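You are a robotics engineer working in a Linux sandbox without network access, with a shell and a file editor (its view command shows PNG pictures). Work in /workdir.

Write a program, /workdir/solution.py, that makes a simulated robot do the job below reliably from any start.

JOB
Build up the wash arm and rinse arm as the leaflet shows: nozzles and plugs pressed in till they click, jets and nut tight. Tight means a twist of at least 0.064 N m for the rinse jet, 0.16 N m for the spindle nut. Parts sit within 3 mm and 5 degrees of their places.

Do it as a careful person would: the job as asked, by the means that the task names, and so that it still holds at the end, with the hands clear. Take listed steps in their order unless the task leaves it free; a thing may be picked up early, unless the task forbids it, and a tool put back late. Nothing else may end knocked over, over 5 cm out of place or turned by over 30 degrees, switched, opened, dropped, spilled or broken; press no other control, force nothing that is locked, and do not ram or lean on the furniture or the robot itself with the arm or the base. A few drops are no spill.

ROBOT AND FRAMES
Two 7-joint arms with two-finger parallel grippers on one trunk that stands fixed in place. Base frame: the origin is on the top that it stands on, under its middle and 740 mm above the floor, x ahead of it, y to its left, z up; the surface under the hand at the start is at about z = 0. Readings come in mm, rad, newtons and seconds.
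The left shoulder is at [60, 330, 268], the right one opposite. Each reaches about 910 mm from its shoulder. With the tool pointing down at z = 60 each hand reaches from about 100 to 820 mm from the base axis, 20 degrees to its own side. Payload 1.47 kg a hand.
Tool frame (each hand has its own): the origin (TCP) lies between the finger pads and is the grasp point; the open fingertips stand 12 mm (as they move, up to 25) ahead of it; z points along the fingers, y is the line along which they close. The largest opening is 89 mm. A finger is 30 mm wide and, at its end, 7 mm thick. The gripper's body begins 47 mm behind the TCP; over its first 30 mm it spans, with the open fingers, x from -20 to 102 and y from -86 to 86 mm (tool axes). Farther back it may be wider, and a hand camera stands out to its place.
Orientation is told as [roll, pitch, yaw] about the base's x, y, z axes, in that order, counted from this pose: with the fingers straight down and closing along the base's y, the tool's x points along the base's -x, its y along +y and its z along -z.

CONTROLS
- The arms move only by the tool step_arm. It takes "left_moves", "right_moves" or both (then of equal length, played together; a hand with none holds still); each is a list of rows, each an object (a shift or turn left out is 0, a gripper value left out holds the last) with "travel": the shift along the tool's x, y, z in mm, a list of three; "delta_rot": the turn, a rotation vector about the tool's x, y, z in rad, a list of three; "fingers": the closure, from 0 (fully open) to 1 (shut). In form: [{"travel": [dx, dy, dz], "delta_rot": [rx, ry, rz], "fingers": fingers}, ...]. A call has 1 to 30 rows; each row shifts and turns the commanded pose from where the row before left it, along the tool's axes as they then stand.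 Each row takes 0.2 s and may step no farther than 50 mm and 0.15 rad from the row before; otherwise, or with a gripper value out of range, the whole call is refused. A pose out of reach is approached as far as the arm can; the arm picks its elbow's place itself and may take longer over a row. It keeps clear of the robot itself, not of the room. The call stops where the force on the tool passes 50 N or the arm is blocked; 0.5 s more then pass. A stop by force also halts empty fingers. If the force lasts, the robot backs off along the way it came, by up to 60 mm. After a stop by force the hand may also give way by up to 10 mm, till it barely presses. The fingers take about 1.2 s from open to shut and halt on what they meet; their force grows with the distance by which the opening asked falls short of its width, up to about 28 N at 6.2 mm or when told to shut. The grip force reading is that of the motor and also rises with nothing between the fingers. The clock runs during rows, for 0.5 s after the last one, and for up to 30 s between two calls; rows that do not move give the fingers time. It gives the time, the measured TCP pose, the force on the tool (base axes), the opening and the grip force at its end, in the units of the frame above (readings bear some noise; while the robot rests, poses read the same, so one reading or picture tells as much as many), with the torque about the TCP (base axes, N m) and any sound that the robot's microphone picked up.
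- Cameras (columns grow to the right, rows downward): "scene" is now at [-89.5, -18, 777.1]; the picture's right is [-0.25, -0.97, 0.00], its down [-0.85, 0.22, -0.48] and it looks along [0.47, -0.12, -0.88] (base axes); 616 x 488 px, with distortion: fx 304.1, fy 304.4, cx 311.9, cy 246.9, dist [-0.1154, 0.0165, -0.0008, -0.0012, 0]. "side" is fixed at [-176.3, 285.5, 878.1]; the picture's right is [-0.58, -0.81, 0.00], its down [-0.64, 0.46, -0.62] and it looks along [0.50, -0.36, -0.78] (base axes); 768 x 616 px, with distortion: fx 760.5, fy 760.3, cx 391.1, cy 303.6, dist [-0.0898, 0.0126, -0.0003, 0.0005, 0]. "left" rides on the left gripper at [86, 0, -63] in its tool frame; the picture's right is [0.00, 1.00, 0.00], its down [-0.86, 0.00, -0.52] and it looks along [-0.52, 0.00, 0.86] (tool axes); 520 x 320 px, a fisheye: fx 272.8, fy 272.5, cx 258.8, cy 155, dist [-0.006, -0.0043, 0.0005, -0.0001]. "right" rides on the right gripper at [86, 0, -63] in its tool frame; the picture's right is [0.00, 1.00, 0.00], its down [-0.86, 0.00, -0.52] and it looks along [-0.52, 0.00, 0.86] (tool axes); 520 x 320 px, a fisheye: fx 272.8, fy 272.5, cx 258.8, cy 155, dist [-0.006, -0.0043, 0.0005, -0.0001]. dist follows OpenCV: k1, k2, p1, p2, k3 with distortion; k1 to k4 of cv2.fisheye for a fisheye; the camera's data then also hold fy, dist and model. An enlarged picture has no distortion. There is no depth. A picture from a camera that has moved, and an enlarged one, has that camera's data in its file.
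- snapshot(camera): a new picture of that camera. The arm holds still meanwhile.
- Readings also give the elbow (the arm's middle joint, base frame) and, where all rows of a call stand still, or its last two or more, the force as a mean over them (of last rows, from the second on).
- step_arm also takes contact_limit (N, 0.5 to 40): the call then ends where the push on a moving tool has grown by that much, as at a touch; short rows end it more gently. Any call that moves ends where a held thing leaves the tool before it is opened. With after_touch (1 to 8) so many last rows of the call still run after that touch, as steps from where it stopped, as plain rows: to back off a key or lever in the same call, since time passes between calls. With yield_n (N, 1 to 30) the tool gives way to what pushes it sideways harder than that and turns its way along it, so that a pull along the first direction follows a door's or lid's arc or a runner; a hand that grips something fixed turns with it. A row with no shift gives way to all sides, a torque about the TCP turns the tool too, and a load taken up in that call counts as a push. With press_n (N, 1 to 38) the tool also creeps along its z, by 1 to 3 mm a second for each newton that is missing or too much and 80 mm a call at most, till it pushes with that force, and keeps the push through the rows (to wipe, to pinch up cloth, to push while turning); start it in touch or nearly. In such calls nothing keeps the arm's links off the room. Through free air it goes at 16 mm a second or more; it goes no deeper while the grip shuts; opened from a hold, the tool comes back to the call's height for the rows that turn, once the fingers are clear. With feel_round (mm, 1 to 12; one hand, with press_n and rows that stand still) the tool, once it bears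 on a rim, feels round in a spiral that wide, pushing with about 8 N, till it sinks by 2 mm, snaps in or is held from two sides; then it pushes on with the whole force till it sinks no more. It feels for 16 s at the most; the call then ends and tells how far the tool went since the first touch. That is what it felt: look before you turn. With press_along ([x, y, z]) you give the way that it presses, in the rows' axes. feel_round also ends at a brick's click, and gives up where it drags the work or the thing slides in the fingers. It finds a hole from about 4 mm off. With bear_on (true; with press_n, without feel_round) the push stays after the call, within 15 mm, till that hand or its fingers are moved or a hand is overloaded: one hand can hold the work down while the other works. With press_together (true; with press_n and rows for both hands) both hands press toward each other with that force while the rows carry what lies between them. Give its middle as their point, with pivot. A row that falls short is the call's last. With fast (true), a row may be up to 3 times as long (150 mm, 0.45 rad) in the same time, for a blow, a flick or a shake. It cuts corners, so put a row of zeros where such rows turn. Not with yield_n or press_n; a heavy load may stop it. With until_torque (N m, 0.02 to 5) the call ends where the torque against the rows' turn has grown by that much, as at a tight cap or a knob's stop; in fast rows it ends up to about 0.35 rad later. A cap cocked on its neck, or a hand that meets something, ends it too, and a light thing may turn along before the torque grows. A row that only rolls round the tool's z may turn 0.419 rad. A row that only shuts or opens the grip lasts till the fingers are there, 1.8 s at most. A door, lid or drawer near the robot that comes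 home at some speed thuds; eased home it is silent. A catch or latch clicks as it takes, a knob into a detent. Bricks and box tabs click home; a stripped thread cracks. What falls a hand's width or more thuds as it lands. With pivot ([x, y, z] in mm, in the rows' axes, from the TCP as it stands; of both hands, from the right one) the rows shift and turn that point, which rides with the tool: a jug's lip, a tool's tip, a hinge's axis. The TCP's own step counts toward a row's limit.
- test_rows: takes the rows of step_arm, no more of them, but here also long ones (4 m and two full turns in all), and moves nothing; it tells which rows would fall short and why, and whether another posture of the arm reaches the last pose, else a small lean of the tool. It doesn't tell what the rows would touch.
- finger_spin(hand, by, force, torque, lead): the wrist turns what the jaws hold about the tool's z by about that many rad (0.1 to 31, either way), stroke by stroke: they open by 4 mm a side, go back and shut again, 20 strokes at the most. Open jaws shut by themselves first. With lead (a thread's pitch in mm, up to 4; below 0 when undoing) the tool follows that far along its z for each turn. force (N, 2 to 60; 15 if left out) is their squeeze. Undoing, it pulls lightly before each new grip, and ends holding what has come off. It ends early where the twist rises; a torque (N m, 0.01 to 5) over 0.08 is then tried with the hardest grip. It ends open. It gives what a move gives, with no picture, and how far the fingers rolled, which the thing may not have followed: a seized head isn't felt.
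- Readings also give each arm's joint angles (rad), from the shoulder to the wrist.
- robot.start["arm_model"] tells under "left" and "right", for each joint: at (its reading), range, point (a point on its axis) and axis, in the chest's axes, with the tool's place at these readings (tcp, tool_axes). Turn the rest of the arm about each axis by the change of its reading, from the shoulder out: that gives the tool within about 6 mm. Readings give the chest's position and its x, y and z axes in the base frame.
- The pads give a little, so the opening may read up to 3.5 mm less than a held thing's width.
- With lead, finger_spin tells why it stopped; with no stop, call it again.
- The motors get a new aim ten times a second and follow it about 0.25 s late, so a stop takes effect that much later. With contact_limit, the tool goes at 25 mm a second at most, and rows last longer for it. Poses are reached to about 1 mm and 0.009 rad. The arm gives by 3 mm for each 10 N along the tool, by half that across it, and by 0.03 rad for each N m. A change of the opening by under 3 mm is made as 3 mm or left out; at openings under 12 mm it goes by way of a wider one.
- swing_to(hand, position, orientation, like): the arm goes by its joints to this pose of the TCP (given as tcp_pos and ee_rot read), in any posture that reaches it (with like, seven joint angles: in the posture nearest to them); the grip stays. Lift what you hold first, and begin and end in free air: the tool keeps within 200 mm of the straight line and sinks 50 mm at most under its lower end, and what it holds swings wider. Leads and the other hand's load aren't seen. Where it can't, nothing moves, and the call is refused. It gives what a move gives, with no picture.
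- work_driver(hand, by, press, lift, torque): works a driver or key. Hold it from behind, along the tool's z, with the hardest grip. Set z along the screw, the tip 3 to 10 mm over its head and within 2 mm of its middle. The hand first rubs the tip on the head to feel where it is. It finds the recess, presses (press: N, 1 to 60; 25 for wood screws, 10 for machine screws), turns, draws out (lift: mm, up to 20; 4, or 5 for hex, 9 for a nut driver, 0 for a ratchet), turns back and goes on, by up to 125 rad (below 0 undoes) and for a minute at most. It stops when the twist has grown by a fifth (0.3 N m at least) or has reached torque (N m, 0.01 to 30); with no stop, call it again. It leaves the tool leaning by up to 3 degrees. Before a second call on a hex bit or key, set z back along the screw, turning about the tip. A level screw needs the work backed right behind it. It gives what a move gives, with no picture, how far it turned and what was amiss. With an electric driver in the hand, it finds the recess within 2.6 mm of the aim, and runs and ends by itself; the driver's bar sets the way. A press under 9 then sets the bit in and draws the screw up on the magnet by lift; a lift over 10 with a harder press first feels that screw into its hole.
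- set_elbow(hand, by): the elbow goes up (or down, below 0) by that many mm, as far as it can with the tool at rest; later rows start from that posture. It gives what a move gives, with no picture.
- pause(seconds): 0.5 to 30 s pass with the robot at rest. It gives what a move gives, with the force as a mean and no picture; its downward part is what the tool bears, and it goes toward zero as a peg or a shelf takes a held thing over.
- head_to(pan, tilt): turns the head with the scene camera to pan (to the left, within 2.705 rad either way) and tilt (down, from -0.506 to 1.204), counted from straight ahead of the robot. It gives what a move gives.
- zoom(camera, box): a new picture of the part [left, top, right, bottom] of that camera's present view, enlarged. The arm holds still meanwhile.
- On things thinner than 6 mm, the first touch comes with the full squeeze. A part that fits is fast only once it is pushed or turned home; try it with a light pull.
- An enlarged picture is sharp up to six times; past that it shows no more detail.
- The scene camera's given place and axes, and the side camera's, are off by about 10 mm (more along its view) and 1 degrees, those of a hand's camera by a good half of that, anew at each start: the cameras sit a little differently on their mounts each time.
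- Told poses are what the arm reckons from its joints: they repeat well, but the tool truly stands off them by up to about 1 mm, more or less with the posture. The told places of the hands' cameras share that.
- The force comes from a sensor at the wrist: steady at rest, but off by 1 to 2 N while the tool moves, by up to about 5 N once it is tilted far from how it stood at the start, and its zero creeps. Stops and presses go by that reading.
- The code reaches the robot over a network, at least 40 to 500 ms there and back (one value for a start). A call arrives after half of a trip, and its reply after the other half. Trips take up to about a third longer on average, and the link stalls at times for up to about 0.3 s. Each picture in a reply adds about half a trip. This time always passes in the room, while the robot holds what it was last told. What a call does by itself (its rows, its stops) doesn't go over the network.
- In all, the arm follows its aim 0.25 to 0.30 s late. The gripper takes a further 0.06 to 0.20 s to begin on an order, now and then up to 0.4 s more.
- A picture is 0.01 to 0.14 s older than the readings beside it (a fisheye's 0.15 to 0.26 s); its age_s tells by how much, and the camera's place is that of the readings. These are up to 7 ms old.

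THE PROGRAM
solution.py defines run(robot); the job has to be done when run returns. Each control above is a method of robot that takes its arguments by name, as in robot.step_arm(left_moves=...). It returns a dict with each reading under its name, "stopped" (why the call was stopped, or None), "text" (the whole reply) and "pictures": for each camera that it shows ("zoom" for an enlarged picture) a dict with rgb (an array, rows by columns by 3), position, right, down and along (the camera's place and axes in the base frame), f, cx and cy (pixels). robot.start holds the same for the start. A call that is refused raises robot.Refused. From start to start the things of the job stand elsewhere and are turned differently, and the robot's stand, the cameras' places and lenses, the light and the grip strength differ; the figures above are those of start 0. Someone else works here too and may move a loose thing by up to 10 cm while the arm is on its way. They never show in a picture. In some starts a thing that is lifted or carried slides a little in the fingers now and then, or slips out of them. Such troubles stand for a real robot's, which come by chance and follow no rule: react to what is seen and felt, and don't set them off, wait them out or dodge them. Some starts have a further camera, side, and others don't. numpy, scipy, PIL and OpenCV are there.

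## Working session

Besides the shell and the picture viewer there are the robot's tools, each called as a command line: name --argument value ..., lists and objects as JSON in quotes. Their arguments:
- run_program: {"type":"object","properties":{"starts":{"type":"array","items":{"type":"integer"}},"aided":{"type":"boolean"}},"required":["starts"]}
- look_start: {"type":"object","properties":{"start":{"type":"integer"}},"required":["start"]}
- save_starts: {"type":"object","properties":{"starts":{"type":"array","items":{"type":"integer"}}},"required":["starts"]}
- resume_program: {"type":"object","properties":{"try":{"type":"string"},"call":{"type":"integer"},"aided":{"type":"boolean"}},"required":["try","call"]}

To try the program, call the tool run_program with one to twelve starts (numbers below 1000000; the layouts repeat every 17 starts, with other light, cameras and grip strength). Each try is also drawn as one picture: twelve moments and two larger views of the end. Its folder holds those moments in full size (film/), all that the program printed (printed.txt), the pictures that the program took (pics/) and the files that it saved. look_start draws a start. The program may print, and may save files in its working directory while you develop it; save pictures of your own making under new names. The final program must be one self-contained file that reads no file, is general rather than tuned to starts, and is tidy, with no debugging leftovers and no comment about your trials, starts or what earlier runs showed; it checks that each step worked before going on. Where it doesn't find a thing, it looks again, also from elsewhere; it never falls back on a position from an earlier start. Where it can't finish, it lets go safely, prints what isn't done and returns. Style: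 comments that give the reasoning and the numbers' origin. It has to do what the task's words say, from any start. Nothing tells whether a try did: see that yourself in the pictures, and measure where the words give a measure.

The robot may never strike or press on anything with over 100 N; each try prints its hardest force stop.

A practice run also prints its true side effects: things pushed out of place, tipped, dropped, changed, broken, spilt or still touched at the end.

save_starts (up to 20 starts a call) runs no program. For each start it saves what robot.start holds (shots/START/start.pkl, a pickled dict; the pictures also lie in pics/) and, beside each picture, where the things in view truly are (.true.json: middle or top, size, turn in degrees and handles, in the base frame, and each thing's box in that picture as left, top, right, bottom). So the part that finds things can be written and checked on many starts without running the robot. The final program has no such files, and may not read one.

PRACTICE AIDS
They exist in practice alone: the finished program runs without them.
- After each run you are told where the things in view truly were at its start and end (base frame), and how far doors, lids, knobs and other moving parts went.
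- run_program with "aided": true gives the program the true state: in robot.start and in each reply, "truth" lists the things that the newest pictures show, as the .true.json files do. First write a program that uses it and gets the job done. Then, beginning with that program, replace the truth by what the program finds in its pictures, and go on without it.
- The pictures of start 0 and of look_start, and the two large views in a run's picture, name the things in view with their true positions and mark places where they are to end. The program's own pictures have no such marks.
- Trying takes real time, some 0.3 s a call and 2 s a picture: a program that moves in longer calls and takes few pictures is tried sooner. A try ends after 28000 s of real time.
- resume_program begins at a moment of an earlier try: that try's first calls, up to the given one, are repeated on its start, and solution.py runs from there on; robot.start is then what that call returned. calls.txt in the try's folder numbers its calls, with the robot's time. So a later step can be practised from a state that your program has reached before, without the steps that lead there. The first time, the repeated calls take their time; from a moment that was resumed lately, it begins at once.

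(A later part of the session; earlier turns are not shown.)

```bash
cd /workdir; cat src/70_grasps.py
```

```text
# ---------------------------------------------------------------- planning grasps

# The tool's pitches at which a part is put down. Below -60 and above 34 degrees the hand's body meets the table.
PITCHES = (0, -15, 15, -30, 30, 34, -40, -48, -56, -60)
PAD_SPOTS = np.stack(np.meshgrid(np.arange(-14, 14.1, 0.5), [0], np.arange(-20, 4, 0.5)), -1).reshape(-1, 3)
PAD_GAP = 0.6       # between the pads' corners and the table, or a wall that a part lies against
WASH_ZONE, RINSE_ZONE = np.array([72, 245]), np.array([200, 80])        # where the fitted arms bar the way to the table
NEAREST_SPOT = 170      # nearer to the robot, its own arms hide the table from the head


class Way:
    """How a part is to be gripped and put down. The fingers take it by a `band`, or by its two ends where that is
    None. It is put down with the tool at `pitch` and its axis at `tilt` from upright. On its seat the pads end
    `pad_gap` above the band's lower edge; else the table is the limit."""

    def __init__(self, kind, band, pitch, tilt=0, pad_gap=None):
        self.pitch, self.tilt, self.by_ends = pitch, tilt, band is None
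        ends = kind.points[:, 2]
        middle, half, self.width = band or ((ends.min() + ends.max()) / 2, 4.0, float(np.ptp(ends)))
        self.middle = middle * UP
        self.line = half * (UP if self.by_ends else self.axes(0)[2])        # of contact, in the tool frame
        self.room = half - pad_gap if pad_gap else rest_on(kind, about_y(np.radians(tilt)), [0, 0], 0)(self.middle)[2] - PAD_GAP
        self.cost = 0.01 * abs(pitch) + 0.5 * (band != kind.bands[0])
        self.rolls = (0, 1.7, 3.4) if pad_gap and kind in (JET, NUT) else (0,)     # a thread is begun with half a turn
        self.least = 0.38       # the share of the line that has to be on the pads

    def axes(self, spin):
        """The tool's axes in the part's frame."""
        return aim(spin, 0, self.tilt) if self.by_ends else aim(spin, self.pitch + self.tilt)

    def grasp(self, part, spin, opening, *limits):
        """The grasp that has the line of contact well inside the pads, or None where too little of it is on them.
        Each of the limits is a direction in the tool frame, and how far the pads may stand out that way from the line's middle."""
        tip = tip_depth(self.width)
        spots = PAD_SPOTS + [0, 0, tip]
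        for way, room in limits + ((-aim(0, self.pitch)[2], self.room),):
            reach = max(np.abs(way[:2]) @ [FINGER_HALF, gape / 2 + 7] + way[2] * tip_depth(gape) for gape in (self.width, opening))
            spots = spots[spots @ way >= reach - room]
        points = spots[:, None] + np.linspace(-1, 1, 9)[:, None] * self.line
        inside = np.minimum(FINGER_HALF - np.abs(points[..., 0]), tip - points[..., 2])
        covered = ramp(inside, 0, 3).mean(1)
        worth = covered + 0.02 * np.minimum(inside[:, 4], 9) - 0.002 * np.abs(spots[:, 0])
        if not len(spots) or covered[worth.argmax()] < self.least:
            return None
        axes = self.axes(spin)
        return Grasp(part, Pose(self.middle - axes @ spots[worth.argmax()], axes), self, opening, self.cost + 2 * (1.2 - worth.max()))


class WallWay(Way):
    """For a part that has rolled against a wall. The pads close along the wall, on the part's ends, and set it straight
    as they shut. With the hand leaning away from the wall, they reach only about half way over the ends."""

    def __init__(self, part, wall, tilt):
        along = unit(np.cross(UP, wall.outward(part.pose.p))) @ part.pose.R
        self.skew = shortest_turn(UP, along * np.copysign(1, along[2]))
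        super().__init__(part.kind, None, 0, tilt)
        self.width, self.least = round(2 * float(np.abs((part.kind.points - self.middle) @ along).max()), 1), 0.13

    def axes(self, spin):
        return self.skew @ super().axes(spin)


class Grasp:
    """`hold` is the tool's pose in the part's frame. The fingers come to it with an `opening`."""

    def __init__(self, part, hold, way, opening, cost):
        self.part, self.hold, self.way, self.opening, self.cost = part, hold, way, opening, cost
        self.width, self.axes, self.hand = way.width, hold.R, None      # the axes stay as planned if the part slides
        self.swing_to = None        # the heading that a fitted arm is to be given with this grasp

    def tool(self):
        return self.part.pose * self.hold

    def arc(self, tool, step):
        """The poses through which the tool swings a fitted arm about the spindle, at most `step` rad apart."""
        swing = 0 if self.swing_to is None else wrap(self.swing_to - heading(self.part.pose.x))
        count = int(np.ceil(abs(swing) / step)) * (abs(swing) > 0.012)
        return [tool.turned(about_z(a), self.part.pose.p) for a in np.linspace(0, swing, count + 1)[1:]]

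    def course(self):
        """The poses that the tool goes through from just above the part."""
        return [self.approach(), self.tool(), *self.arc(self.tool(), 0.2)]

    def at(self, goal):
        """The poses that the tool takes up with the part in its goal."""
        return [goal * self.hold * Pose([0, 0, 0], about_z(roll)) for roll in self.way.rolls]

    def approach(self):
        """The pose from which the pads go down along the part's sides."""
        tool = self.tool()
        return tool + 22 * unit(UP - (UP @ tool.y) * tool.y)

    def load(self):
        balls = self.part.kind.balls
        return np.c_[self.hold.local(balls[:, :3]), balls[:, 3]]

    def has_room(self, tool, solids, tall):
        """Whether the hand, open or shut, clears the solids at a pose, and the tall ones on its way up from there."""
        skin = tool(hand_skin(self.opening))
        return (apart(skin, solids, 0.3) and apart(tool(hand_skin(self.width)), solids, 0.3)
                and apart(skin + np.arange(12, 110, 12)[:, None, None] * UP, tall, 0.5))


class Planner:
    """Finds how a part can be taken and where it can be put down. Nothing moves."""

    def __init__(self, rig, scene):
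        self.rig, self.scene = rig, scene
        self.comfort = np.inf       # the most that a posture may cost
        self.whim = 0.0             # chance is added to the costs when a step is tried again, so that it goes another way
        self.failed = []            # the hands and tool poses with which a part wasn't taken or put down after all

    def posture_cost(self, space, poses):
        if any(hand == space.hand and norm(old.p - pose.p) < 12 and norm(turn_of(old.R.T @ pose.R)) < 0.3
               for hand, old in self.failed for pose in poses):
            return np.inf
        cost = space.entry(poses, self.rig.joints(space.hand))[1]
        return cost + self.whim * self.rig.rng.random() if cost < self.comfort else np.inf

    def pinned(self, part, without):
        """Whether an arm lies on the part or hangs over it."""
        bars = [solid for bar in self.scene.loose + self.scene.built if bar.kind in ARMS and bar not in without
                and bar.heights()[1] > part.heights()[1] for solid in bar.solids()]
        skin = np.concatenate([solid.skin(4) for solid in part.solids()])
        return not apart(skin + np.arange(6, 130, 8)[:, None, None] * UP, bars, -2.5)

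    def grasps(self, part, ways, without=()):
        """The grasps that the things round a part leave room for, the most upright first."""
        if self.pinned(part, without):
            return
        wall = self.scene.wall_by(part)
        solids, tall = self.scene.obstacles(part, *without, wall_gap=0.2 if wall else 5.0), self.scene.tall(part, *without)
        level_spin = np.degrees(heading(part.pose.R.T @ np.cross(UP, part.pose.z))) + 90
        options = []
        for way in ways:
            step = 2.5 if isinstance(way, WallWay) else 15
            for k, spin in enumerate((0, 180) if part.kind in ARMS else level_spin + np.arange(0, 360, step)):
                tool = part.pose.R @ way.axes(spin)
                lean, roll = np.degrees([np.arccos(np.clip(-tool[2, 2], -1, 1)), np.arcsin(min(abs(tool[2, 1]), 1))])
                if lean < 67 and roll < 32:
                    options.append((0.01 * lean + 0.025 * roll + 0.05 * (k % 2), way, spin))
        for cost, way, spin in sorted(options, key=lambda option: option[0] + option[1].cost):
            if grasp := self.fitting(part, way, spin, solids, tall, wall):
                grasp.cost += cost
                yield grasp

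    def fitting(self, part, way, spin, solids, tall, wall):
        """The deepest grasp that there is room for; the last one tried leaves a finger on the mat's edge."""
        axes, middle = part.pose.R @ way.axes(spin), part.pose(way.middle)
        height = middle[2] - max(part.heights()[0], self.scene.floor(part.pose.p)) - PAD_GAP
        beside = [[(-wall.outward(middle) @ axes, wall.distance(middle) - gap)] for gap in (4, PAD_GAP)] if wall else [[]]
        for lift in (0, 2, 4, 6, MAT_TOP):
            for spare, limits in product((12, 6), beside):
                grasp = way.grasp(part, spin, way.width + spare, (-axes[2], height - lift), *limits)
                if (grasp and grasp.has_room(grasp.tool(), solids, tall) and apart(grasp.approach()(hand_skin(grasp.opening)), solids, 1)
                        and all(apart(grasp.hold(hand_skin(gape)), part.kind.solids, 0.2) for gape in (way.width + 1, grasp.opening))):
                    grasp.cost += 0.06 * (12 - spare)
                    return grasp
        return None

    def reachable(self, hand, grasps):
        """Those of the grasps that the arm can make, with a view of the part from above; the best of each dozen first."""
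        while batch := list(islice(grasps, 12)):
            for grasp in batch:
                space = self.rig.space(hand, hand_balls(grasp.opening), alone=True)
                hover, target = space.above(grasp.approach()), grasp.tool()([0, 0, 20])
                grasp.hand = hand
                grasp.cost += 0.5 * self.posture_cost(space, [hover, *grasp.course()])
                grasp.cost += 2 * (not apart(np.linspace(target, hover(CAMERA_AT), 30), self.scene.tall(grasp.part), 8))
            yield from sorted((grasp for grasp in batch if grasp.cost < np.inf), key=lambda grasp: grasp.cost)

    def placings(self, grasp, goals, alone=True):
        """Those of a part's goal poses that the hand can put it in, the best first."""
        space = self.rig.space(grasp.hand, np.r_[hand_balls(grasp.width), grasp.load()], alone)
        solids, tall = self.scene.obstacles(grasp.part), self.scene.tall(grasp.part)
        if not alone:
            other = OTHER[grasp.hand]
            solids += [s.moved(self.rig.pose(other)).grown(8) for s in finger_solids(self.rig.opening(other)) + BODY_SOLIDS]
        costs = [self.posture_cost(space, [space.above(goal * grasp.hold), *grasp.at(goal)])
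                 if grasp.has_room(goal * grasp.hold, solids, tall) else np.inf for goal in goals]
        return [goals[i] for i in np.argsort(costs) if costs[i] < np.inf]

    def still_fits(self, grasp, goal):
        """Whether the hand can go straight on to within 3 mm of a goal, now that the part has slid in it."""
        tool, hand = goal * grasp.hold + 3 * UP, grasp.hand
        return (grasp.has_room(tool, self.scene.obstacles(grasp.part), self.scene.tall(grasp.part))
                and self.rig.space(hand).line(self.rig.joints(hand), [tool + 30 * UP, tool]) is not None)

    def ways_to(self, seat):
        """The ways of putting a part on its seat that the spindle and the other parts leave room for."""
        kind, ways = seat.kind, []
        solids, tall = self.scene.obstacles(seat.part, *self.scene.loose), self.scene.tall(seat.part, *self.scene.loose)
        for pitch in (0,) if seat.base.kind in ARMS or kind is NUT else PITCHES:
            way = Way(kind, kind.bands[0], pitch, pad_gap=seat.pad_gap)
            grasp = way.grasp(None, 0, kind.width + 12)
            if grasp and any(grasp.has_room(goal * grasp.hold, solids, tall) for goal in seat.goals()):
                ways.append(way)
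        return ways

    def ways_aside(self, part, upright):
        """A part that stands on its head is let go 20 degrees short of lying, and tips the rest of the way itself;
        that leaves room for a better grip. A jet would tip back from 24 degrees on, so it is given less."""
        kind, wall = part.kind, self.scene.wall_by(part)
        if upright:
            return [Way(kind, band, pitch) for band in kind.bands for pitch in PITCHES]
        if len(kind.bands) == 1:
            return []
        along_wall = wall and abs(part.pose.z @ unit(np.cross(UP, wall.outward(part.pose.p)))) > np.cos(np.radians(28))
        lying = 90 if part.tilt() < 150 else 103 if kind is JET else 110
        return ([Way(kind, band, pitch, tilt) for band in kind.bands for pitch in PITCHES for tilt in (lying, -lying)]
                + [Way(kind, None, 0, tilt) for tilt in (90, -90)]
                + [WallWay(part, wall, tilt) for tilt in (90, -90) if along_wall])

    def to_seat(self, part, seat, without=()):
        """A grasp with which the part can be put on its seat as it lies, or None."""
        ways = self.ways_to(seat)
        for hand in seat.hands(self.scene.hands_for(part.pose.p)):
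            failed = []
            for grasp in self.reachable(hand, (g for g in self.grasps(part, ways, without) if g.way not in failed)):
                if grasp.way not in failed:
                    if self.placings(grasp, seat.goals()):
                        return grasp
                    failed.append(grasp.way)
        return None

    def spots(self, part, wish):
        """Free, level places for a part, near `wish` and outside the arms' zones, the best first, each with a heading."""
        scene, kind = self.scene, part.kind
        grid = np.stack(np.meshgrid(np.arange(-230, 161, 15), np.arange(-450, 451, 15), [0]), -1).reshape(-1, 3)
        places = scene.eyes.bench(grid)
        solids = [solid for solid in scene.obstacles(part) if solid not in scene.fixtures[-2:]]
        found = []
        for yaw in np.arange(6) * np.pi / 6 if kind in ARMS else [0]:
            balls = places[:, None] + kind.balls[:, :3] @ about_z(yaw).T
            floors = scene.floor(balls[:, :, None] + (kind.balls[0, 3] + 6) * np.array([toward(k * np.pi / 3) for k in range(6)]))
            balls[..., 2] = floors.max((1, 2))[:, None] + 6
            room = np.min([solid.distance(balls) for solid in solids], 0).min(1) - kind.balls[0, 3]
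            offset = np.abs(scene.manifold.pose.local(balls)[..., :2])
            barred = (offset < WASH_ZONE).all(-1) | (offset < RINSE_ZONE).all(-1) & (kind in (JET, TOP_WASHER, NUT))
            cost = norm(level(places - wish)) / 350 - np.minimum(room, 45) / 25 + 0.5 * (floors[:, 0, 0] != MAT_TOP)
            usable = (np.ptp(floors, axis=(1, 2)) == 0) & (floors[:, 0, 0] <= MAT_TOP) & (room > 10) & ~barred.any(1)
            usable &= (balls[..., 0] > NEAREST_SPOT).all(1)
            found += [(cost[i], places[i] + floors[i, 0, 0] * UP, yaw) for i in np.flatnonzero(usable & (norm(level(places - part.pose.p)) > 40))]
        kept = []
        for _, place, yaw in sorted(found, key=lambda entry: entry[0]):
            if all(norm(place - other) > 45 for other, _ in kept):
                kept.append((place, yaw))
                yield kept[-1]

    def put_aside(self, grasp, wish, useful):
        """A pose at a free spot that the hand can put the part in and that is `useful`, or None."""
        kind, way = grasp.part.kind, grasp.way
        for place, along in islice(self.spots(grasp.part, wish), 10):
            yaws = np.degrees(along) + np.array([0, 180]) if kind in ARMS else range(0, 360, 30)
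            goals = [rest_on(kind, aim(yaw, way.pitch) @ grasp.axes.T, place, place[2]) for yaw in yaws]
            for goal in self.placings(grasp, goals)[:4 if way.tilt else 1]:
                if useful(Part(kind, goal, close=True)):
                    return goal
        return None

    def to_spot(self, part, upright, wish, useful, without=()):
        """A grasp and a goal pose that bring the part to a free spot, upright or on its side; or None."""
        for hand in self.scene.hands_for(part.pose.p):
            failed = []
            for grasp in self.reachable(hand, (g for g in self.grasps(part, self.ways_aside(part, upright), without) if g.way not in failed)):
                if grasp.way not in failed:
                    if goal := self.put_aside(grasp, wish, useful):
                        return grasp, goal
                    failed.append(grasp.way)
                if len(failed) == 3:
                    break
        return None

    def can_take(self, part, ways, hands, *without):
        return any(next(self.reachable(hand, islice(self.grasps(part, ways, without), 12)), None) for hand in hands)

    def better_place(self, part, wish, useful, without=()):
        """The next move toward having the part upright at a `useful` spot. Where it can't be stood up from where
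        it lies, or only with the arm twisted up, it is first laid down where it can."""
        def can_stand(laid):
            axes = shortest_turn(laid.pose.z, level(laid.pose.z)) @ laid.pose.R
            laid.pose = rest_on(laid.kind, axes, laid.pose.p, laid.heights()[0])
            return self.can_take(laid, self.ways_aside(laid, True), self.scene.hands_for(laid.pose.p), part)

        for self.comfort in (4.0, np.inf):
            if plan := self.to_spot(part, True, wish, useful, without) or self.to_spot(part, False, part.pose.p, can_stand, without):
                break
        self.comfort = np.inf
        return plan

    def on_bar(self, hand, bar, reach, axes):
        """The best grasp with which a fitted arm can be swung into line with some axes, or None. It is `reach` along
        the arm from the spindle, with the pads 14 mm down its sides."""
        kind = bar.kind
        band = kind.face - 7, 7, round(2 * float(np.interp(abs(reach), *kind.half_widths.T)), 1)
        solids, tall = self.scene.obstacles(bar), self.scene.tall(bar, *bar.carried)
        grasps = []
        for spin in (0, 180):
            for pitch in (0, -20, 20):
                grasp = Way(kind, band, pitch, pad_gap=0.1).grasp(bar, spin, band[2] + 20)
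                grasp.hold, grasp.swing_to = grasp.hold + [reach, 0, 0], heading(axes[:, 0])
                # Its camera, which stands far out, is best turned away from the other hand.
                grasp.cost += 0.8 * (grasp.hold.x[0] * reach < 0)
                if grasp.has_room(grasp.tool(), solids, tall):
                    grasps.append(grasp)
        return next(self.reachable(hand, iter(grasps)), None)
```

```bash
cd /workdir; cat src/75_handling.py
```

```text
# ---------------------------------------------------------------- handling

SPINDLE_TOP, SHOULDER_TOP = 146.4, 132.4        # the spindle is 8 mm thick between these heights, and 12 mm below
PITCH_OF_THREAD = 1.25                          # M8


class Hands:
    """Takes, carries and fits parts, and checks each of these steps."""

    def __init__(self, rig, eyes, scene, planner):
        self.rig, self.eyes, self.scene, self.planner = rig, eyes, scene, planner
        self.grip = dict.fromkeys(HANDS)        # the grasp that each hand has shut on
        self.zero = dict.fromkeys(HANDS)        # what its force sensor read when it last stood free at its present tilt
        self.level_at = 0.0                     # the height at which the hand that holds a fitted arm keeps it level

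    def confirm(self, hand, part, firmness, target=None, least=0.45):
        """Looks at a part from where the hand is, and gives its pose."""
        picture = self.eyes.shoot(hand, part.pose.p if target is None else target, min(part.kind.radius, 60) + 16)
        pose, share = self.scene.refit([picture], part, firmness)
        if share < least:
            part.close = False
            raise Trouble(f"the {part.kind.name} isn't where it should be")
        return pose

    def take(self, grasp):
        """Shuts a hand on a part, after a last look from just above it."""
        rig, hand, part = self.rig, grasp.hand, grasp.part
        print('take', hand, part, 'lean', np.degrees(angle_between(grasp.tool().z, -UP)).round(), (grasp.way.pitch, round(grasp.way.tilt), grasp.width), 'spot', grasp.hold.local(grasp.way.middle), grasp.opening, round(grasp.cost, 2))  #DEV
        self.planner.failed.append((hand, grasp.tool()))        # until it has worked
        rig.fingers(hand, grasp.opening)
        rig.go(hand, rig.space(hand).above(grasp.approach()), *grasp.course())
        if part in self.scene.bars():   # on the spindle it lies level but may have swung; the two arms' reckonings differ a little
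            firmness = upright(0.8, 0.05)
        else:                           # one picture can't tell height from distance, so the height is kept
            firmness = stiffness([2, 2, 0.05], [0.005, 0.005, 0.05])
        part.move(self.confirm(hand, part, firmness, grasp.tool()([0, 0, 20])))
        self.zero[hand] = rig.force(hand)

        tool, approach = grasp.tool(), grasp.approach()
        down = unit(tool.p - approach.p)
        # The arm's reckoning may be 1 mm off; where the pads have to go right down to the table, they feel for it.
        to_table = not apart(tool(hand_skin(grasp.opening)), self.scene.fixtures, PAD_GAP + 0.8)
        touched = rig.move(hand, [approach], 5, contact_limit=8)
        if not touched:
            rig.settle(hand, approach)
            touched = rig.feel(hand, down, 22 + 2.5 * to_table, [22], step=2)
        short = (tool.p - rig.pose(hand).p) @ down
        if touched and short > 2:
            part.close = False
            raise Trouble(f"the fingers met something beside the {part.kind.name}")
        if norm(tool.p - rig.pose(hand).p) > 5:
            raise Trouble(f"the {hand} arm falls short of the {part.kind.name}")
        rig.settle(hand, tool + down * -(short + 0.5) * touched)
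        print('  touched', touched, to_table, round(short, 2), rig.pose(hand).p - tool.p)  #DEV
        self.grip[hand] = grasp
        # Rubber goes oval in a full grip, and the seal has to stay round to pass over its boss.
        rig.fingers(hand, grasp.width - 5 if part.kind is SEAL else 0)
        rig.rest(hand, 1)
        print('  grip', rig.opening(hand), grasp.width, rig.state[hand + '_gripper_force'], rig.force(hand))  #DEV
        if not -7 < rig.opening(hand) - grasp.width < 2:
            part.close = False
            raise Trouble(f"the fingers didn't shut on the {part.kind.name}")
        self.planner.failed.pop()

    def back_out(self, hand):
        across = self.rig.pose(hand).y
        self.rig.shift(hand, unit(UP - (UP @ across) * across) * 20, 5)
        self.rig.rise(hand)

    def let_go(self, hand):
        grasp, self.grip[hand], self.rig.load[hand] = self.grip[hand], None, NO_BALLS
        self.rig.fingers(hand, grasp.opening)
        self.back_out(hand)

    def pick(self, grasp):
        rig, hand, part = self.rig, grasp.hand, grasp.part
        rig.park(OTHER[hand])
        self.take(grasp)
        self.scene.loose.remove(part)
        skin = np.concatenate([solid.skin(4) for solid in part.solids()])
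        for other in self.scene.loose:      # what leaned on it will now lie differently
            other.close &= apart(skin, other.solids(), 1.5)
        rig.load[hand], rig.heard = grasp.load(), ""
        rig.shift(hand, UP * 14, 3)
        rig.rise(hand)

    def held(self, grasp):
        """The part where the hand now holds it."""
        return Part(grasp.part.kind, self.rig.pose(grasp.hand) * grasp.hold.inverse(), close=True)

    def carry(self, grasp, goal, aside=0.0):
        """Brings a part over its goal. There, or shifted `aside`, it is looked at, as it may have slid or turned
        between the pads. Gives the picture."""
        rig, hand, kind = self.rig, grasp.hand, grasp.part.kind
        hover = rig.space(hand).above(goal * grasp.hold)
        rig.go(hand, hover + aside, hover, *grasp.at(goal), step=25 if kind in ARMS else 45)
        if rig.opening(hand) < grasp.width - 7 or kind is SEAL and "thud" in rig.heard:     # the fingers don't shut after the seal
            raise Dropped(f"the {kind.name} has left the fingers")
        tool, start = rig.pose(hand), self.held(grasp).pose
        picture = self.eyes.shoot(hand, start.p - 12 * UP - aside / 2, min(kind.radius, 50) + 32)
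        views, self.zero[hand] = [(picture, picture.hidden)], rig.force(hand)
        pose, share, _ = fit(views, kind.features, start, stiffness([0.7, 0.2, 0.7], [0.003, 0.03, 0.003], tool.R), (3, 2, 1.2, 0.8))
        print('  in hand', (pose.p - start.p) @ tool.R, np.degrees(turn_of(pose.R @ start.R.T)) @ tool.R, round(share, 2), 'w', rig.opening(hand), 'pic', picture.index)  #DEV
        LOG[picture.index]['held'] = (kind.name, start.p, start.R)  #DEV
        if share < (0.5 if kind is SEAL else 0.75):     # the squeezed seal never fits well
            firmness = stiffness([3, 0.2, 3], [0.003, 0.15, 0.003], tool.R)
            fits = [fit(views, kind.features, start.turned(turn(tool.y * angle), start.p) + -drop * UP, firmness, (4, 3, 2, 1.2, 0.8))
                    for angle in (0, -0.2, 0.2) for drop in np.arange(-3, 2 * kind.band + 4, 3)]
            slid = max(fits, key=lambda entry: entry[1])
            print('  slid?', (slid[0].p - start.p) @ tool.R, np.degrees(turn_of(slid[0].R @ start.R.T)) @ tool.R, round(slid[1], 2))  #DEV
            if slid[1] > share + 0.15:
                pose, share, _ = slid
        if share > 0.55 and (norm(pose.p - start.p) > (3.5 if kind is SEAL else 1.8) or norm(turn_of(pose.R @ start.R.T)) > 0.035):
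            grasp.hold = pose.inverse() * tool
            rig.load[hand] = grasp.load()
            if not self.planner.still_fits(grasp, goal):
                raise Trouble(f"the {kind.name} has slid in the fingers")
        return picture

    def height(self, grasp, goal):
        return self.rig.pose(grasp.hand).p[2] - (goal * grasp.hold).p[2]

    def lower(self, grasp, goal, to, wary=(), limit=3.0):
        """Lowers a part till it is `to` mm above its goal, or touches. Gives whether it touched."""
        height = self.height(grasp, goal)
        touched = height > to + 0.5 and self.rig.feel(grasp.hand, -UP, height - to, [height - at for at in wary], limit=limit)
        print('  lower', round(height, 1), '->', round(to, 1), touched, self.rig.pose(grasp.hand).p - (goal * grasp.hold).p, self.push(grasp.hand))  #DEV
        return touched

    def come_over(self, grasp, goal, height):
        """Lowers a part to some height straight above its goal. Gives whether it touched on the way."""
        def aim_down():
            self.rig.settle(grasp.hand, goal * grasp.hold + self.height(grasp, goal) * UP)

        aim_down()
        if self.lower(grasp, goal, height):
            return True
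        aim_down()
        return False

    def put_down(self, grasp, goal):
        part = grasp.part
        print('put down at', goal.p)  #DEV
        self.carry(grasp, goal)
        touched = self.come_over(grasp, goal, 8) or self.lower(grasp, goal, -6, [3, -3])
        if not touched and self.height(grasp, goal) > 5:
            self.planner.failed.append((grasp.hand, goal * grasp.hold))
            raise Trouble(f"the {grasp.hand} arm falls short of the table")
        part.pose, part.close = goal, not grasp.way.tilt        # one that lies may roll
        self.scene.loose.append(part)
        self.let_go(grasp.hand)
        if part.close:
            part.pose = self.confirm(grasp.hand, part, stiffness([2, 2, 0.05], [0.005, 0.005, 0.1]))

    def relocate(self, grasp, goal):
        self.pick(grasp)
        self.put_down(grasp, goal)

    def steady(self, hand, bar, reach, axes):
        """Holds a fitted arm by one end, as it would see-saw under 2 N, and swings it into line with some axes."""
        grasp = self.planner.on_bar(hand, bar, reach, axes)
        if not grasp:
            raise NoWay(f"the {hand} hand can't hold the {bar.kind.name}")
        self.take(grasp)
        print('  swivel', np.degrees(wrap(grasp.swing_to - heading(bar.pose.x))))  #DEV
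        if self.rig.move(hand, grasp.arc(self.rig.pose(hand), 0.04), 14, contact_limit=15):
            raise Trouble(f"the {bar.kind.name} doesn't turn freely")
        bar.move(Pose([*self.scene.manifold.pose.p[:2], bar.pose.p[2]], axes))
        self.scene.update_work()
        self.level_at = self.rig.pose(hand).p[2]

    def push(self, hand):
        return self.rig.force(hand) - self.zero[hand]

    def bear(self, hand, force):
        """Sets the push on a held part to so many newtons, straight down, so that a chamfer can lead it sideways.
        A hand that holds the arm's far end takes up its share of the lever, and keeps the arm level."""
        rig, holder = self.rig, OTHER[hand]
        change = force * UP - self.push(hand)
        changes = {hand: (change, 0)}
        if self.grip[holder]:       # the arm tips about its washer's edge; a part that slides builds up 0.7 of the force
            near, far = (abs(self.grip[holder].part.pose.local(rig.pose(h).p)[0]) for h in (hand, holder))
            lever = 0.7 * (near - 20) / (far + 20)
            changes[holder] = lever * change[2] * UP - level(self.push(holder)), (self.level_at - rig.pose(holder).p[2]) * UP
        rig.nudge(changes)
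        print('   bear', round(force, 1), rig.pose(hand).p, self.push(hand), *([round(rig.pose(holder).p[2] - self.level_at, 1), self.push(holder)] if self.grip[holder] else []))  #DEV

    def ease(self, hand, most, done=lambda: False):
        """Pushes harder by 4 N a step, up to `most`, till it is `done`. Gives whether it came to that."""
        at_most = 0
        for _ in range(30):
            push = self.push(hand)[2]
            at_most += push > most - 2
            if done() or at_most == 3:
                break
            self.bear(hand, min(max(push, 0) + 4, most))
        return done()

    def relax(self, hand):
        for _ in range(4):
            if norm(self.push(hand)) < 2.5 and not (self.grip[OTHER[hand]] and abs(self.push(OTHER[hand])[2]) > 3):
                break
            self.bear(hand, 0)

    def is_fast(self, hand):
        """Tries a held part with a light pull. Lifting the rinse arm by it takes only a good newton."""
        self.relax(hand)
        self.rig.nudge({hand: (np.zeros(3), 4 * UP)})
        fast = self.push(hand)[2] < -1
        print('   pull', self.push(hand), fast)  #DEV
        self.rig.nudge({hand: (np.zeros(3), -4 * UP)})
        return fast

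    def work_down(self, grasp, goal, to, wary=()):
        """Lowers a part on the spindle till it is `to` mm above its seat, and eases it past the edges that it catches on.
        The most is asked of the bush: its chamfer may have to push the wash arm's hub aside, which takes about 10 N."""
        for _ in range(25):
            if not self.lower(grasp, goal, to, wary, limit=4.5):        # rubbing along the spindle reads up to 4 N
                return
            past = max(self.height(grasp, goal) - 3, to + 0.5)
            freed = self.ease(grasp.hand, 20 if grasp.part.kind is BUSH else 10, lambda: self.height(grasp, goal) < past)
            self.relax(grasp.hand)
            if not freed:
                break
        raise Trouble(f"the {grasp.part.kind.name} doesn't go down the spindle")

    def centre(self, grasp, thickness):
        """Touches the spindle with a part's bore from four sides, and goes to the middle of that."""
        rig, hand, kind = self.rig, grasp.hand, grasp.part.kind
        middle, play = rig.pose(hand), kind.bore - thickness
        across = unit(level(middle.y))
        for way in (across, np.cross(UP, across)):
            for limit in (2.0, 3.5):        # the force reads 1 to 2 N off in motion, so a touch that comes early is false
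                ends = []
                for side in (1, -1):
                    if not rig.feel(hand, side * way, play + 7, step=1, limit=limit):
                        raise Trouble(f"the {kind.name} isn't round the spindle")
                    ends.append((rig.pose(hand).p - middle.p) @ way)
                print('  centre', np.round(ends, 2))  #DEV
                if ends[0] - ends[1] > 0.72 * play:
                    break
            middle = middle + np.mean(ends) * way
            rig.settle(hand, middle)

    def thread(self, grasp, goal):
        """Lowers a part over the spindle on to its seat. Where it ends up it has a millimetre of play or less, finer
        than the cameras tell; so it is first centred by touch, at a height where it has more."""
        kind = grasp.part.kind
        top, shoulder = np.array([SPINDLE_TOP, SHOULDER_TOP]) + kind.middle - goal.p[2]
        height, thickness, steps = {SEAL: (20, 12, [9]), WASH_ARM: (6, 12, []), BUSH: (top - 7, 8, [shoulder, 20])
                                    }.get(kind, (top - 7, 8, [shoulder]))
        if self.height(grasp, goal) < height:       # it was taken where it had stuck
            self.rig.shift(grasp.hand, (height - self.height(grasp, goal)) * UP, 4)
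        self.come_over(grasp, goal, top + 6)
        self.work_down(grasp, goal, height, [top])
        self.centre(grasp, thickness)
        self.scene.manifold.blend(Pose(level(self.held(grasp).pose.p), self.scene.manifold.pose.R))
        self.work_down(grasp, goal, 4.5, steps)
        self.lower(grasp, goal, -5, [3, -3])

    def enter(self, grasp, goal, rim, inside, force):
        """Leads a part's stem into its hole. At `rim` above the seat it would stand beside it, at `inside` it is in."""
        def height():
            return self.height(grasp, goal)

        if not self.come_over(grasp, goal, rim + 5):
            self.lower(grasp, goal, 0, [rim, inside])
        self.ease(grasp.hand, force, lambda: height() < inside - 2)
        if height() > (rim + inside) / 2:
            self.find_hole(grasp.hand)
            self.bear(grasp.hand, force)
            print('   after', (self.rig.pose(grasp.hand).p - (goal * grasp.hold).p), self.push(grasp.hand))  #DEV

    def find_hole(self, hand):
        self.relax(hand)
        self.rig.rest(hand, press_n=8, feel_round=4)
        print('  feel_round', [l for l in self.rig.state['text'].splitlines() if not l.startswith(('left_', 'right_', 'chest', 'head pan', 'time_s')) and 'joints allow' not in l])  #DEV

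    def press_in(self, grasp, goal):
        """Presses a nozzle or plug into the wash arm till it clicks. Its stem is 10 mm long."""
        rig, hand = self.rig, grasp.hand

        def clicked():
            return "snap" in rig.heard

        rig.heard = ""
        self.enter(grasp, goal, 10, 6.5, 10)
        self.ease(hand, 42, lambda: clicked() or self.height(grasp, goal) < -2.5)
        self.relax(hand)
        if not clicked() and self.height(grasp, goal) < 7:      # the pads slip at about 25 N, so the shut fingertips go on
            rig.fingers(hand, grasp.opening)
            rig.shift(hand, 30 * UP, 5)
            rig.fingers(hand, 0)
            if rig.feel(hand, -UP, 24, step=1.5):
                self.ease(hand, 42, clicked)
                self.relax(hand)
        if not clicked():
            raise Trouble(f"the {grasp.part.kind.name} didn't click")

    def screw_in(self, grasp, goal, rim, thread, torque):
        """Sets a jet or the nut on its thread, which begins `thread` mm above its seat, and turns it tight. It first
        gets half a turn under a light push, so that it stands by itself when finger_spin opens the jaws."""
        rig, hand, kind = self.rig, grasp.hand, grasp.part.kind
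        self.enter(grasp, goal, rim, thread + 0.5, 5)
        # All of the thread, and what is left of it where the part was begun before; in radians.
        whole, left = 2 * np.pi / PITCH_OF_THREAD * np.array([thread, min(self.height(grasp, goal), thread)])
        rows = rig.roll_room(hand, np.pi)
        rig.play(hand, rows + [STILL] * 2, until_torque=torque)
        print('   rolled', len(rows), rig.pose(hand).p, self.push(hand), rig.joints(hand))  #DEV
        if not self.is_fast(hand):
            raise Trouble(f"the {kind.name} didn't catch its thread")
        turned = len(rows) * ROLL_STEP
        while turned < whole + 6 * np.pi:
            reply = rig.call("finger_spin", hand=hand, by=24, force=15, torque=torque, lead=PITCH_OF_THREAD)
            turned += reply["fingers rolled"]
            print('   spin', reply["fingers rolled"], reply.get('strokes'), (rig.pose(hand).p - (goal * grasp.hold).p), 'of', left, turned)  #DEV
            if reply["stopped"]:
                break
        if "rose to the torque" not in (reply["stopped"] or ""):
            raise Trouble(f"the {kind.name} didn't come tight")
        if turned < left - 2 * np.pi:
            rig.call("finger_spin", hand=hand, by=-min(whole + 2 * np.pi, 31), force=30, lead=-PITCH_OF_THREAD)
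            raise Trouble(f"the {kind.name} came tight too early")
```

```bash
cd /workdir; cat src/80_job.py src/90_main.py
```

```text
# ---------------------------------------------------------------- the job

HOLD_AT = {WASH_ARM: 178, RINSE_ARM: 102}       # the wash arm is held at its end, the rinse arm between its jets


class Seat:
    """Where a part belongs: on the manifold's axis with its lower end at `height`, or in the arm's hole at `reach`."""

    def __init__(self, scene, kind, height, bar=None, reach=0.0):
        self.scene, self.kind, self.height, self.bar, self.reach = scene, kind, height, bar, reach
        self.pad_gap = 3.0 if bar else 1.5                  # a part that is pressed in may slide a little in the pads
        self.hold_at = -np.sign(reach) * (135 if abs(reach) == 70 else HOLD_AT.get(bar, 0))     # keeps the hands apart
        self.fastens = bool(bar) or kind is NUT             # a ring or an arm need only lie there
        self.part, self.done = None, False                  # a part may lie on it without being home

    @property
    def base(self):
        return next(part for part in self.scene.built if part.kind is self.bar) if self.bar else self.scene.manifold

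    def pose(self):
        if self.bar:
            return self.base.pose * Pose([self.reach, 0, self.kind.middle + self.height])
        return Pose(level(self.base.pose.p) + UP * (self.height + self.kind.middle), self.scene.home(self.kind))

    def goals(self):
        return [self.pose() * Pose([0, 0, 0], about_z(a)) for a in np.radians(range(0, 360, 180 if self.kind in ARMS else 30))]

    def hands(self, nearer_first):
        """Each hand fills the wash arm's holes on its own side, while the other holds the other end."""
        return [HANDS[self.reach < 0]] if self.bar is WASH_ARM else nearer_first

    def takes(self, held):
        """Whether a part is so far into its hole that it may be fast there, or so far down the spindle that it can be left."""
        offset = held.pose.p - self.pose().p
        return norm(level(offset)) < 8 and offset[2] < (10 if self.fastens else 25)

    def put(self, part, pose):
        """Notes that a part now lies on it."""
        self.clear()
        self.part, part.pose, part.close = part, pose, True
        self.base.carried.append(part)
        self.scene.built.append(part)
        self.scene.update_work()

    def clear(self):
        if self.part:
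            self.base.carried.remove(self.part)
            self.scene.built.remove(self.part)
        self.part = None

    def look(self):
        """Finds out whether a part lies on it, or has stopped short of it: in the hole, or on a step of the spindle."""
        self.clear()
        pose = self.pose()
        steps = (0, 4, 8) if self.bar else {0, 8, 20 * (self.kind is BUSH), max(SHOULDER_TOP - self.height, 0)}
        pictures = self.scene.views(pose.p + max(steps) / 2 * UP, min(self.kind.radius, 80) + 20 + max(steps) / 2, 200, self.base)
        views, firmness = [(picture, picture.hidden) for picture in pictures], stiffness([3, 3, 3], [0.1, 0.1, 0.3])
        found = max((Part(self.kind, *fit_widely(views, self.kind.features, pose + step * UP, firmness, (5, 3, 2, 1.2, 0.8)))
                     for step in steps), key=lambda part: part.share)
        print('  on seat?', found.pose.p - pose.p, found, self.kind in ARMS or max(coloured(*view, found) for view in views), 'pic', pictures[0].index)  #DEV
        if found.share > 0.55 and (self.kind in ARMS or max(coloured(*view, found) for view in views) > 0.3):
            self.put(found, found.pose)
            # The wash arm's bore is wide, as the bush goes into it; so it still has to be centred.
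            self.done = not self.fastens and self.kind is not WASH_ARM and found.pose.p[2] - pose.p[2] < 1.5 and found.tilt() < 4
        return bool(self.part)

    def __str__(self):
        return self.kind.name + (f" at {self.reach:+.0f} mm" if self.bar else "")


class Job:
    def __init__(self, robot):
        self.rig = Rig(robot)
        self.eyes = Eyes(self.rig)
        self.scene = scene = Scene(self.rig, self.eyes)
        self.planner = Planner(self.rig, scene)
        self.hands = Hands(self.rig, self.eyes, scene, self.planner)
        # The leaflet's order. Heights on the spindle add up the parts' own; in the arms they count from the hub's middle.
        # The inner jets come first, so that the hand that holds the arm is never near the one that turns.
        self.seats = ([Seat(scene, kind, height) for kind, height in ((SEAL, 39), (THRUST, 48), (WASH_ARM, 56), (BUSH, 60))]
                      + [Seat(scene, NOZZLE, -3, WASH_ARM, reach) for reach in (60, 100, 140, -60, -100, -140)]
                      + [Seat(scene, PLUG, -3, WASH_ARM, reach) for reach in (-180, 180)]
                      + [Seat(scene, SPACER, 91), Seat(scene, RINSE_ARM, 107)]
                      + [Seat(scene, JET, -1.3, RINSE_ARM, reach) for reach in (70, -70, 135, -135)]
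                      + [Seat(scene, TOP_WASHER, 125), Seat(scene, NUT, 134.3)])

    def set_up(self):
        self.eyes.find_bench()
        for hand in HANDS:
            self.rig.park(hand)
        self.eyes.calibrate()
        self.scene.fixtures = [solid.moved(self.eyes.bench) for solid in (*RACKS.values(), *RESTS, MAT, TABLE)]
        self.scene.survey()

    def candidates(self, kind, seat):
        """The loose parts of a kind, the handiest first."""
        def cost(part):
            room = min([norm(part.pose.p - other.pose.p) for other in self.scene.loose if other is not part] + [60])
            return (part.tilt() > 30) - 0.5 * part.close - room / 60 - 2 * min(part.share, 0.6) + norm(part.pose.p - seat.pose().p) / 600

        return sorted((part for part in self.scene.loose if part.kind is kind), key=cost)

    def blocker(self, part, plan):
        """The first thing to move so that `plan`, told which parts to disregard, finds a way."""
        skin = np.concatenate([solid.skin(8) for solid in part.solids()])
        others = [other for other in self.scene.loose if other is not part and not apart(skin, other.solids(), 110)]
        others.sort(key=lambda other: min(solid.distance(skin).min() for solid in other.solids()))
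        return next((others[count] for count in range(min(len(others), 4)) if plan(others[:count + 1])), None)

    def improve(self, part, wish, useful=lambda part: True, depth=2):
        """One step toward having a part upright at a free and useful spot. Gives whether there was one to take."""
        if not part.close:
            try:
                self.scene.measure(part)
                return True
            except NoWay:
                pass
        elif plan := self.planner.better_place(part, wish, useful):
            self.hands.relocate(*plan)
            return True
        other = depth and self.blocker(part, lambda without: self.planner.better_place(part, wish, useful, without))
        print('blocker of', part, ':', other)  #DEV
        return bool(other) and self.improve(other, other.pose.p, depth=depth - 1)

    def turn_bar(self, bar, axes):
        """Turns a fitted arm about the spindle by one of its ends, the one nearer to the robot first."""
        for side in sorted((1, -1), key=lambda side: side * (bar.pose.x[0] + axes[0, 0])):
            reach = side * HOLD_AT[bar.kind]
            for hand in self.scene.hands_for(bar.pose([reach, 0, 0])):
                if self.planner.on_bar(hand, bar, reach, axes):
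                    self.rig.park(OTHER[hand])
                    self.hands.steady(hand, bar, reach, axes)
                    self.hands.let_go(hand)
                    return True
        return False

    def uncover(self, part):
        """Turns a fitted arm away from a part that has come to lie under it or close beside it."""
        for bar in self.scene.bars():
            along, across, _ = bar.pose.local(part.pose.p)
            if abs(across) < 60 and abs(along) < bar.kind.radius + 60:
                return self.turn_bar(bar, about_z(-0.6 * np.sign(along * across)) @ bar.pose.R)
        return False

    def fetch(self, seat):
        """A grasp with which a part can go on the seat. Parts are sought, measured, stood up and moved as that needs."""
        ways, search = self.planner.ways_to(seat), self.scene.search(seat.kind)
        for _ in range(20):
            candidates = self.candidates(seat.kind, seat)
            for part in candidates:
                def useful(moved):
                    return self.planner.can_take(moved, ways, seat.hands(self.scene.hands_for(moved.pose.p)), part)

                if part.close and (grasp := self.planner.to_seat(part, seat)):
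                    return grasp
                if self.improve(part, (part.pose.p + seat.pose().p) / 2, useful):
                    break
            else:
                if candidates and not self.rig.leeway:
                    self.rig.leeway = 9.0
                elif self.planner.failed:
                    self.planner.failed.clear()
                elif not any(self.uncover(part) for part in candidates) and not next(search, False):
                    break
        raise Trouble(f"no {seat.kind.name} is to be had")

    def clear_under(self, zone):
        """Moves the parts that an arm would hang over."""
        stuck = []
        for _ in range(30):
            under = [part for part in self.scene.loose if part.kind in SMALL_KINDS and part not in stuck
                     and (np.abs(self.scene.manifold.pose.local(part.pose.p)[:2]) < zone - 4).all()]
            if not under:
                return
            if not self.improve(under[0], under[0].pose.p):
                stuck.append(under[0])

    def bring(self, seat):
        """Brings a part over its seat. Gives the grasp and the part's goal."""
        rig, scene, hands = self.rig, self.scene, self.hands
        if seat.kind in ARMS:
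            self.clear_under(WASH_ZONE if seat.kind is WASH_ARM else RINSE_ZONE)
        grasp = self.fetch(seat)
        hands.pick(grasp)
        if seat.bar:
            try:        # the part waits low where it is, unless the hand is then in the other's way
                hands.steady(OTHER[grasp.hand], seat.base, seat.hold_at, scene.home(seat.bar))
            except NoWay:
                if hands.grip[OTHER[grasp.hand]]:
                    raise
                rig.park(grasp.hand)
                hands.steady(OTHER[grasp.hand], seat.base, seat.hold_at, scene.home(seat.bar))
        goals = self.planner.placings(grasp, seat.goals(), alone=False)
        if not goals:
            raise NoWay(f"the {grasp.hand} hand doesn't reach the seat")
        # The seat is measured again by the hand that will fit the part, as the two arms' reckonings differ.
        # A spray arm would hide the manifold from straight above.
        goal, base = goals[0], seat.base
        aside = 45 * goal.y * np.sign(goal.y @ (SHOULDER[grasp.hand] - goal.p)) * (seat.kind in ARMS)
        picture = hands.carry(grasp, goal, aside)
        # A jet is heavy enough to tip the rinse arm within its bore's play, which lifts the other end by up to 4 mm.
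        firmness = stiffness([1.2, 1.2, 0.01], [0.001, 0.02, 0.01], base.pose.R) if seat.kind is JET else upright(1.5, 0.01)
        pose, share = scene.refit([picture], base, firmness, held=[hands.held(grasp)])
        if share > 0.45:    # the manifold is known by touch, and little of it shows here, so this finding counts half
            goal = pose * base.pose.inverse() * goal if seat.bar else goal + (pose.p - base.pose.p) / 2
        elif 0 < share < 0.3 and not seat.bar:
            raise Trouble("the manifold isn't where it was")
        return grasp, goal

    def take_in_place(self, seat):
        """Takes hold of a part that lies on its seat without being home. Gives the grasp and the part's goal."""
        grasp = self.planner.to_seat(seat.part, seat)
        if not grasp:
            raise NoWay(f"neither hand can take the {seat.kind.name} where it is")
        if seat.bar:
            self.rig.park(grasp.hand)
            self.hands.steady(OTHER[grasp.hand], seat.base, seat.hold_at, self.scene.home(seat.bar))
        else:
            self.rig.park(OTHER[grasp.hand])
        self.hands.take(grasp)
        pose, home = seat.part.pose, seat.pose()
        place = [*pose.p[:2], home.p[2]] if seat.fastens else home.p
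        return grasp, home if seat.kind in ARMS else Pose(place, shortest_turn(pose.z, UP) @ pose.R)

    def mount(self, seat):
        hands, kind = self.hands, seat.kind
        grasp, goal = self.take_in_place(seat) if seat.part else self.bring(seat)
        if seat.bar is WASH_ARM:
            hands.press_in(grasp, goal)
        elif kind is JET:       # both are turned to about twice the twist that counts as tight
            hands.screw_in(grasp, goal, 7.6, 3.7, 0.14)
        elif kind is NUT:
            hands.screw_in(grasp, goal, 12.1, 7.5, 0.3)
        else:
            hands.thread(grasp, goal)
        seat.put(grasp.part, seat.pose() if kind in ARMS else Pose(seat.pose().p, goal.R))
        seat.done = seat.fastens        # the click or the twist has told
        hands.let_go(grasp.hand)
        if seat.bar:
            hands.let_go(OTHER[grasp.hand])
        elif not seat.done:
            lies = hands.confirm(grasp.hand, seat.part, stiffness([1, 1, 1], 0.03), least=0.35)
            if lies.p[2] - seat.pose().p[2] > 3 or angle_between(lies.z, UP) > np.radians(5):
                raise Trouble(f"the {kind.name} isn't right down")
            seat.done = True

    def line_up(self):
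        """Turning the nut may take the arms along, so at the end they are brought back into line."""
        for _ in range(3):
            self.scene.survey()
            off = [bar for bar in self.scene.bars() if angle_between(bar.pose.x, self.scene.home(bar.kind)[:, 0]) > np.radians(2.5)]
            if not off:
                return
            for bar in off[::-1]:
                self.turn_bar(bar, self.scene.home(bar.kind))
        raise Trouble("the arms don't stay in line")

    def free_hands(self, seat, dropped):
        """Lets go of what is fitted or stuck, and puts a carried part down."""
        rig, scene, hands = self.rig, self.scene, self.hands
        carried = None
        for hand in sorted(HANDS, key=lambda h: bool(hands.grip[h] and hands.grip[h].part in scene.bars())):
            grasp = hands.grip[hand]
            if not grasp:
                hands.back_out(hand)
            elif (dropped or grasp.part in scene.loose + scene.built or abs(rig.opening(hand) - grasp.width) > 7
                  or seat and seat.takes(hands.held(grasp)) and (not seat.fastens or hands.is_fast(hand))):
                hands.let_go(hand)
            else:
                carried = grasp
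                rig.rise(hand)
        if carried:
            rig.park(OTHER[carried.hand])
            hands.put_down(carried, self.planner.put_aside(carried, carried.part.pose.p, bool) or carried.part.pose)

    def recover(self, seat, trouble):
        """Frees the hands and finds out how things stand."""
        if seat:
            self.scene.manifold.close = False       # it stands loose, and may have been dragged
        for _ in range(4):
            try:
                self.free_hands(seat, isinstance(trouble, Dropped))
                if self.scene.fixtures:
                    self.scene.survey()
                if seat and not seat.done and seat.look():
                    self.scene.survey()     # the head took it for a loose part
                return
            except SETBACKS as another:
                print('  in recovery:', repr(another))  #DEV
                trouble = another

    def persist(self, step, seat=None, attempts=12):
        """Does a step, and after trouble tries it again. Gives whether it worked."""
        failed, count, self.rig.leeway = self.planner.failed, len(self.planner.failed), 0.0
        for attempt in range(attempts):
            if len(failed) == count:        # no grasp was to blame this time, so all get another chance
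                failed.clear()
            count, self.planner.whim = len(failed), 1.5 * (attempt > 1)
            try:
                step(seat) if seat else step()
                return True
            except SETBACKS as trouble:
                print(f"{seat or step.__name__}: {trouble}")
                print('TROUBLE', seat, repr(trouble), ckpt(self, f't{CALLS[0]}'), '' if isinstance(trouble, Trouble) else traceback.format_exc())  #DEV
                self.recover(seat, trouble)
                if seat and seat.done:
                    return True
        return False

    def give_up(self):
        """What a hand still holds is lowered till it rests on something, and let go there."""
        for hand in HANDS:
            if self.hands.grip[hand]:
                with suppress(Trouble):
                    self.rig.feel(hand, -UP, self.rig.pose(hand).p[2])
                    self.hands.let_go(hand)

    def run(self):
        if self.persist(self.set_up, attempts=3):
            for seat in self.seats:
                print('=====', seat, 't', round(self.rig.state['time_s']), 'real', round(time.time() - T0), 'cpu', round(time.process_time()), ckpt(self, CALLS[0]))  #DEV
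                if not self.persist(self.mount, seat):
                    break
        left = [str(seat) for seat in self.seats if not seat.done]
        if not left and not self.persist(self.line_up, attempts=3):
            left = ["lining up the arms"]
        if left:
            self.give_up()
        print("Not done: " + ", ".join(left) if left else "The wash arm and the rinse arm are built up.")


def run(robot):
    Job(robot).run()
```

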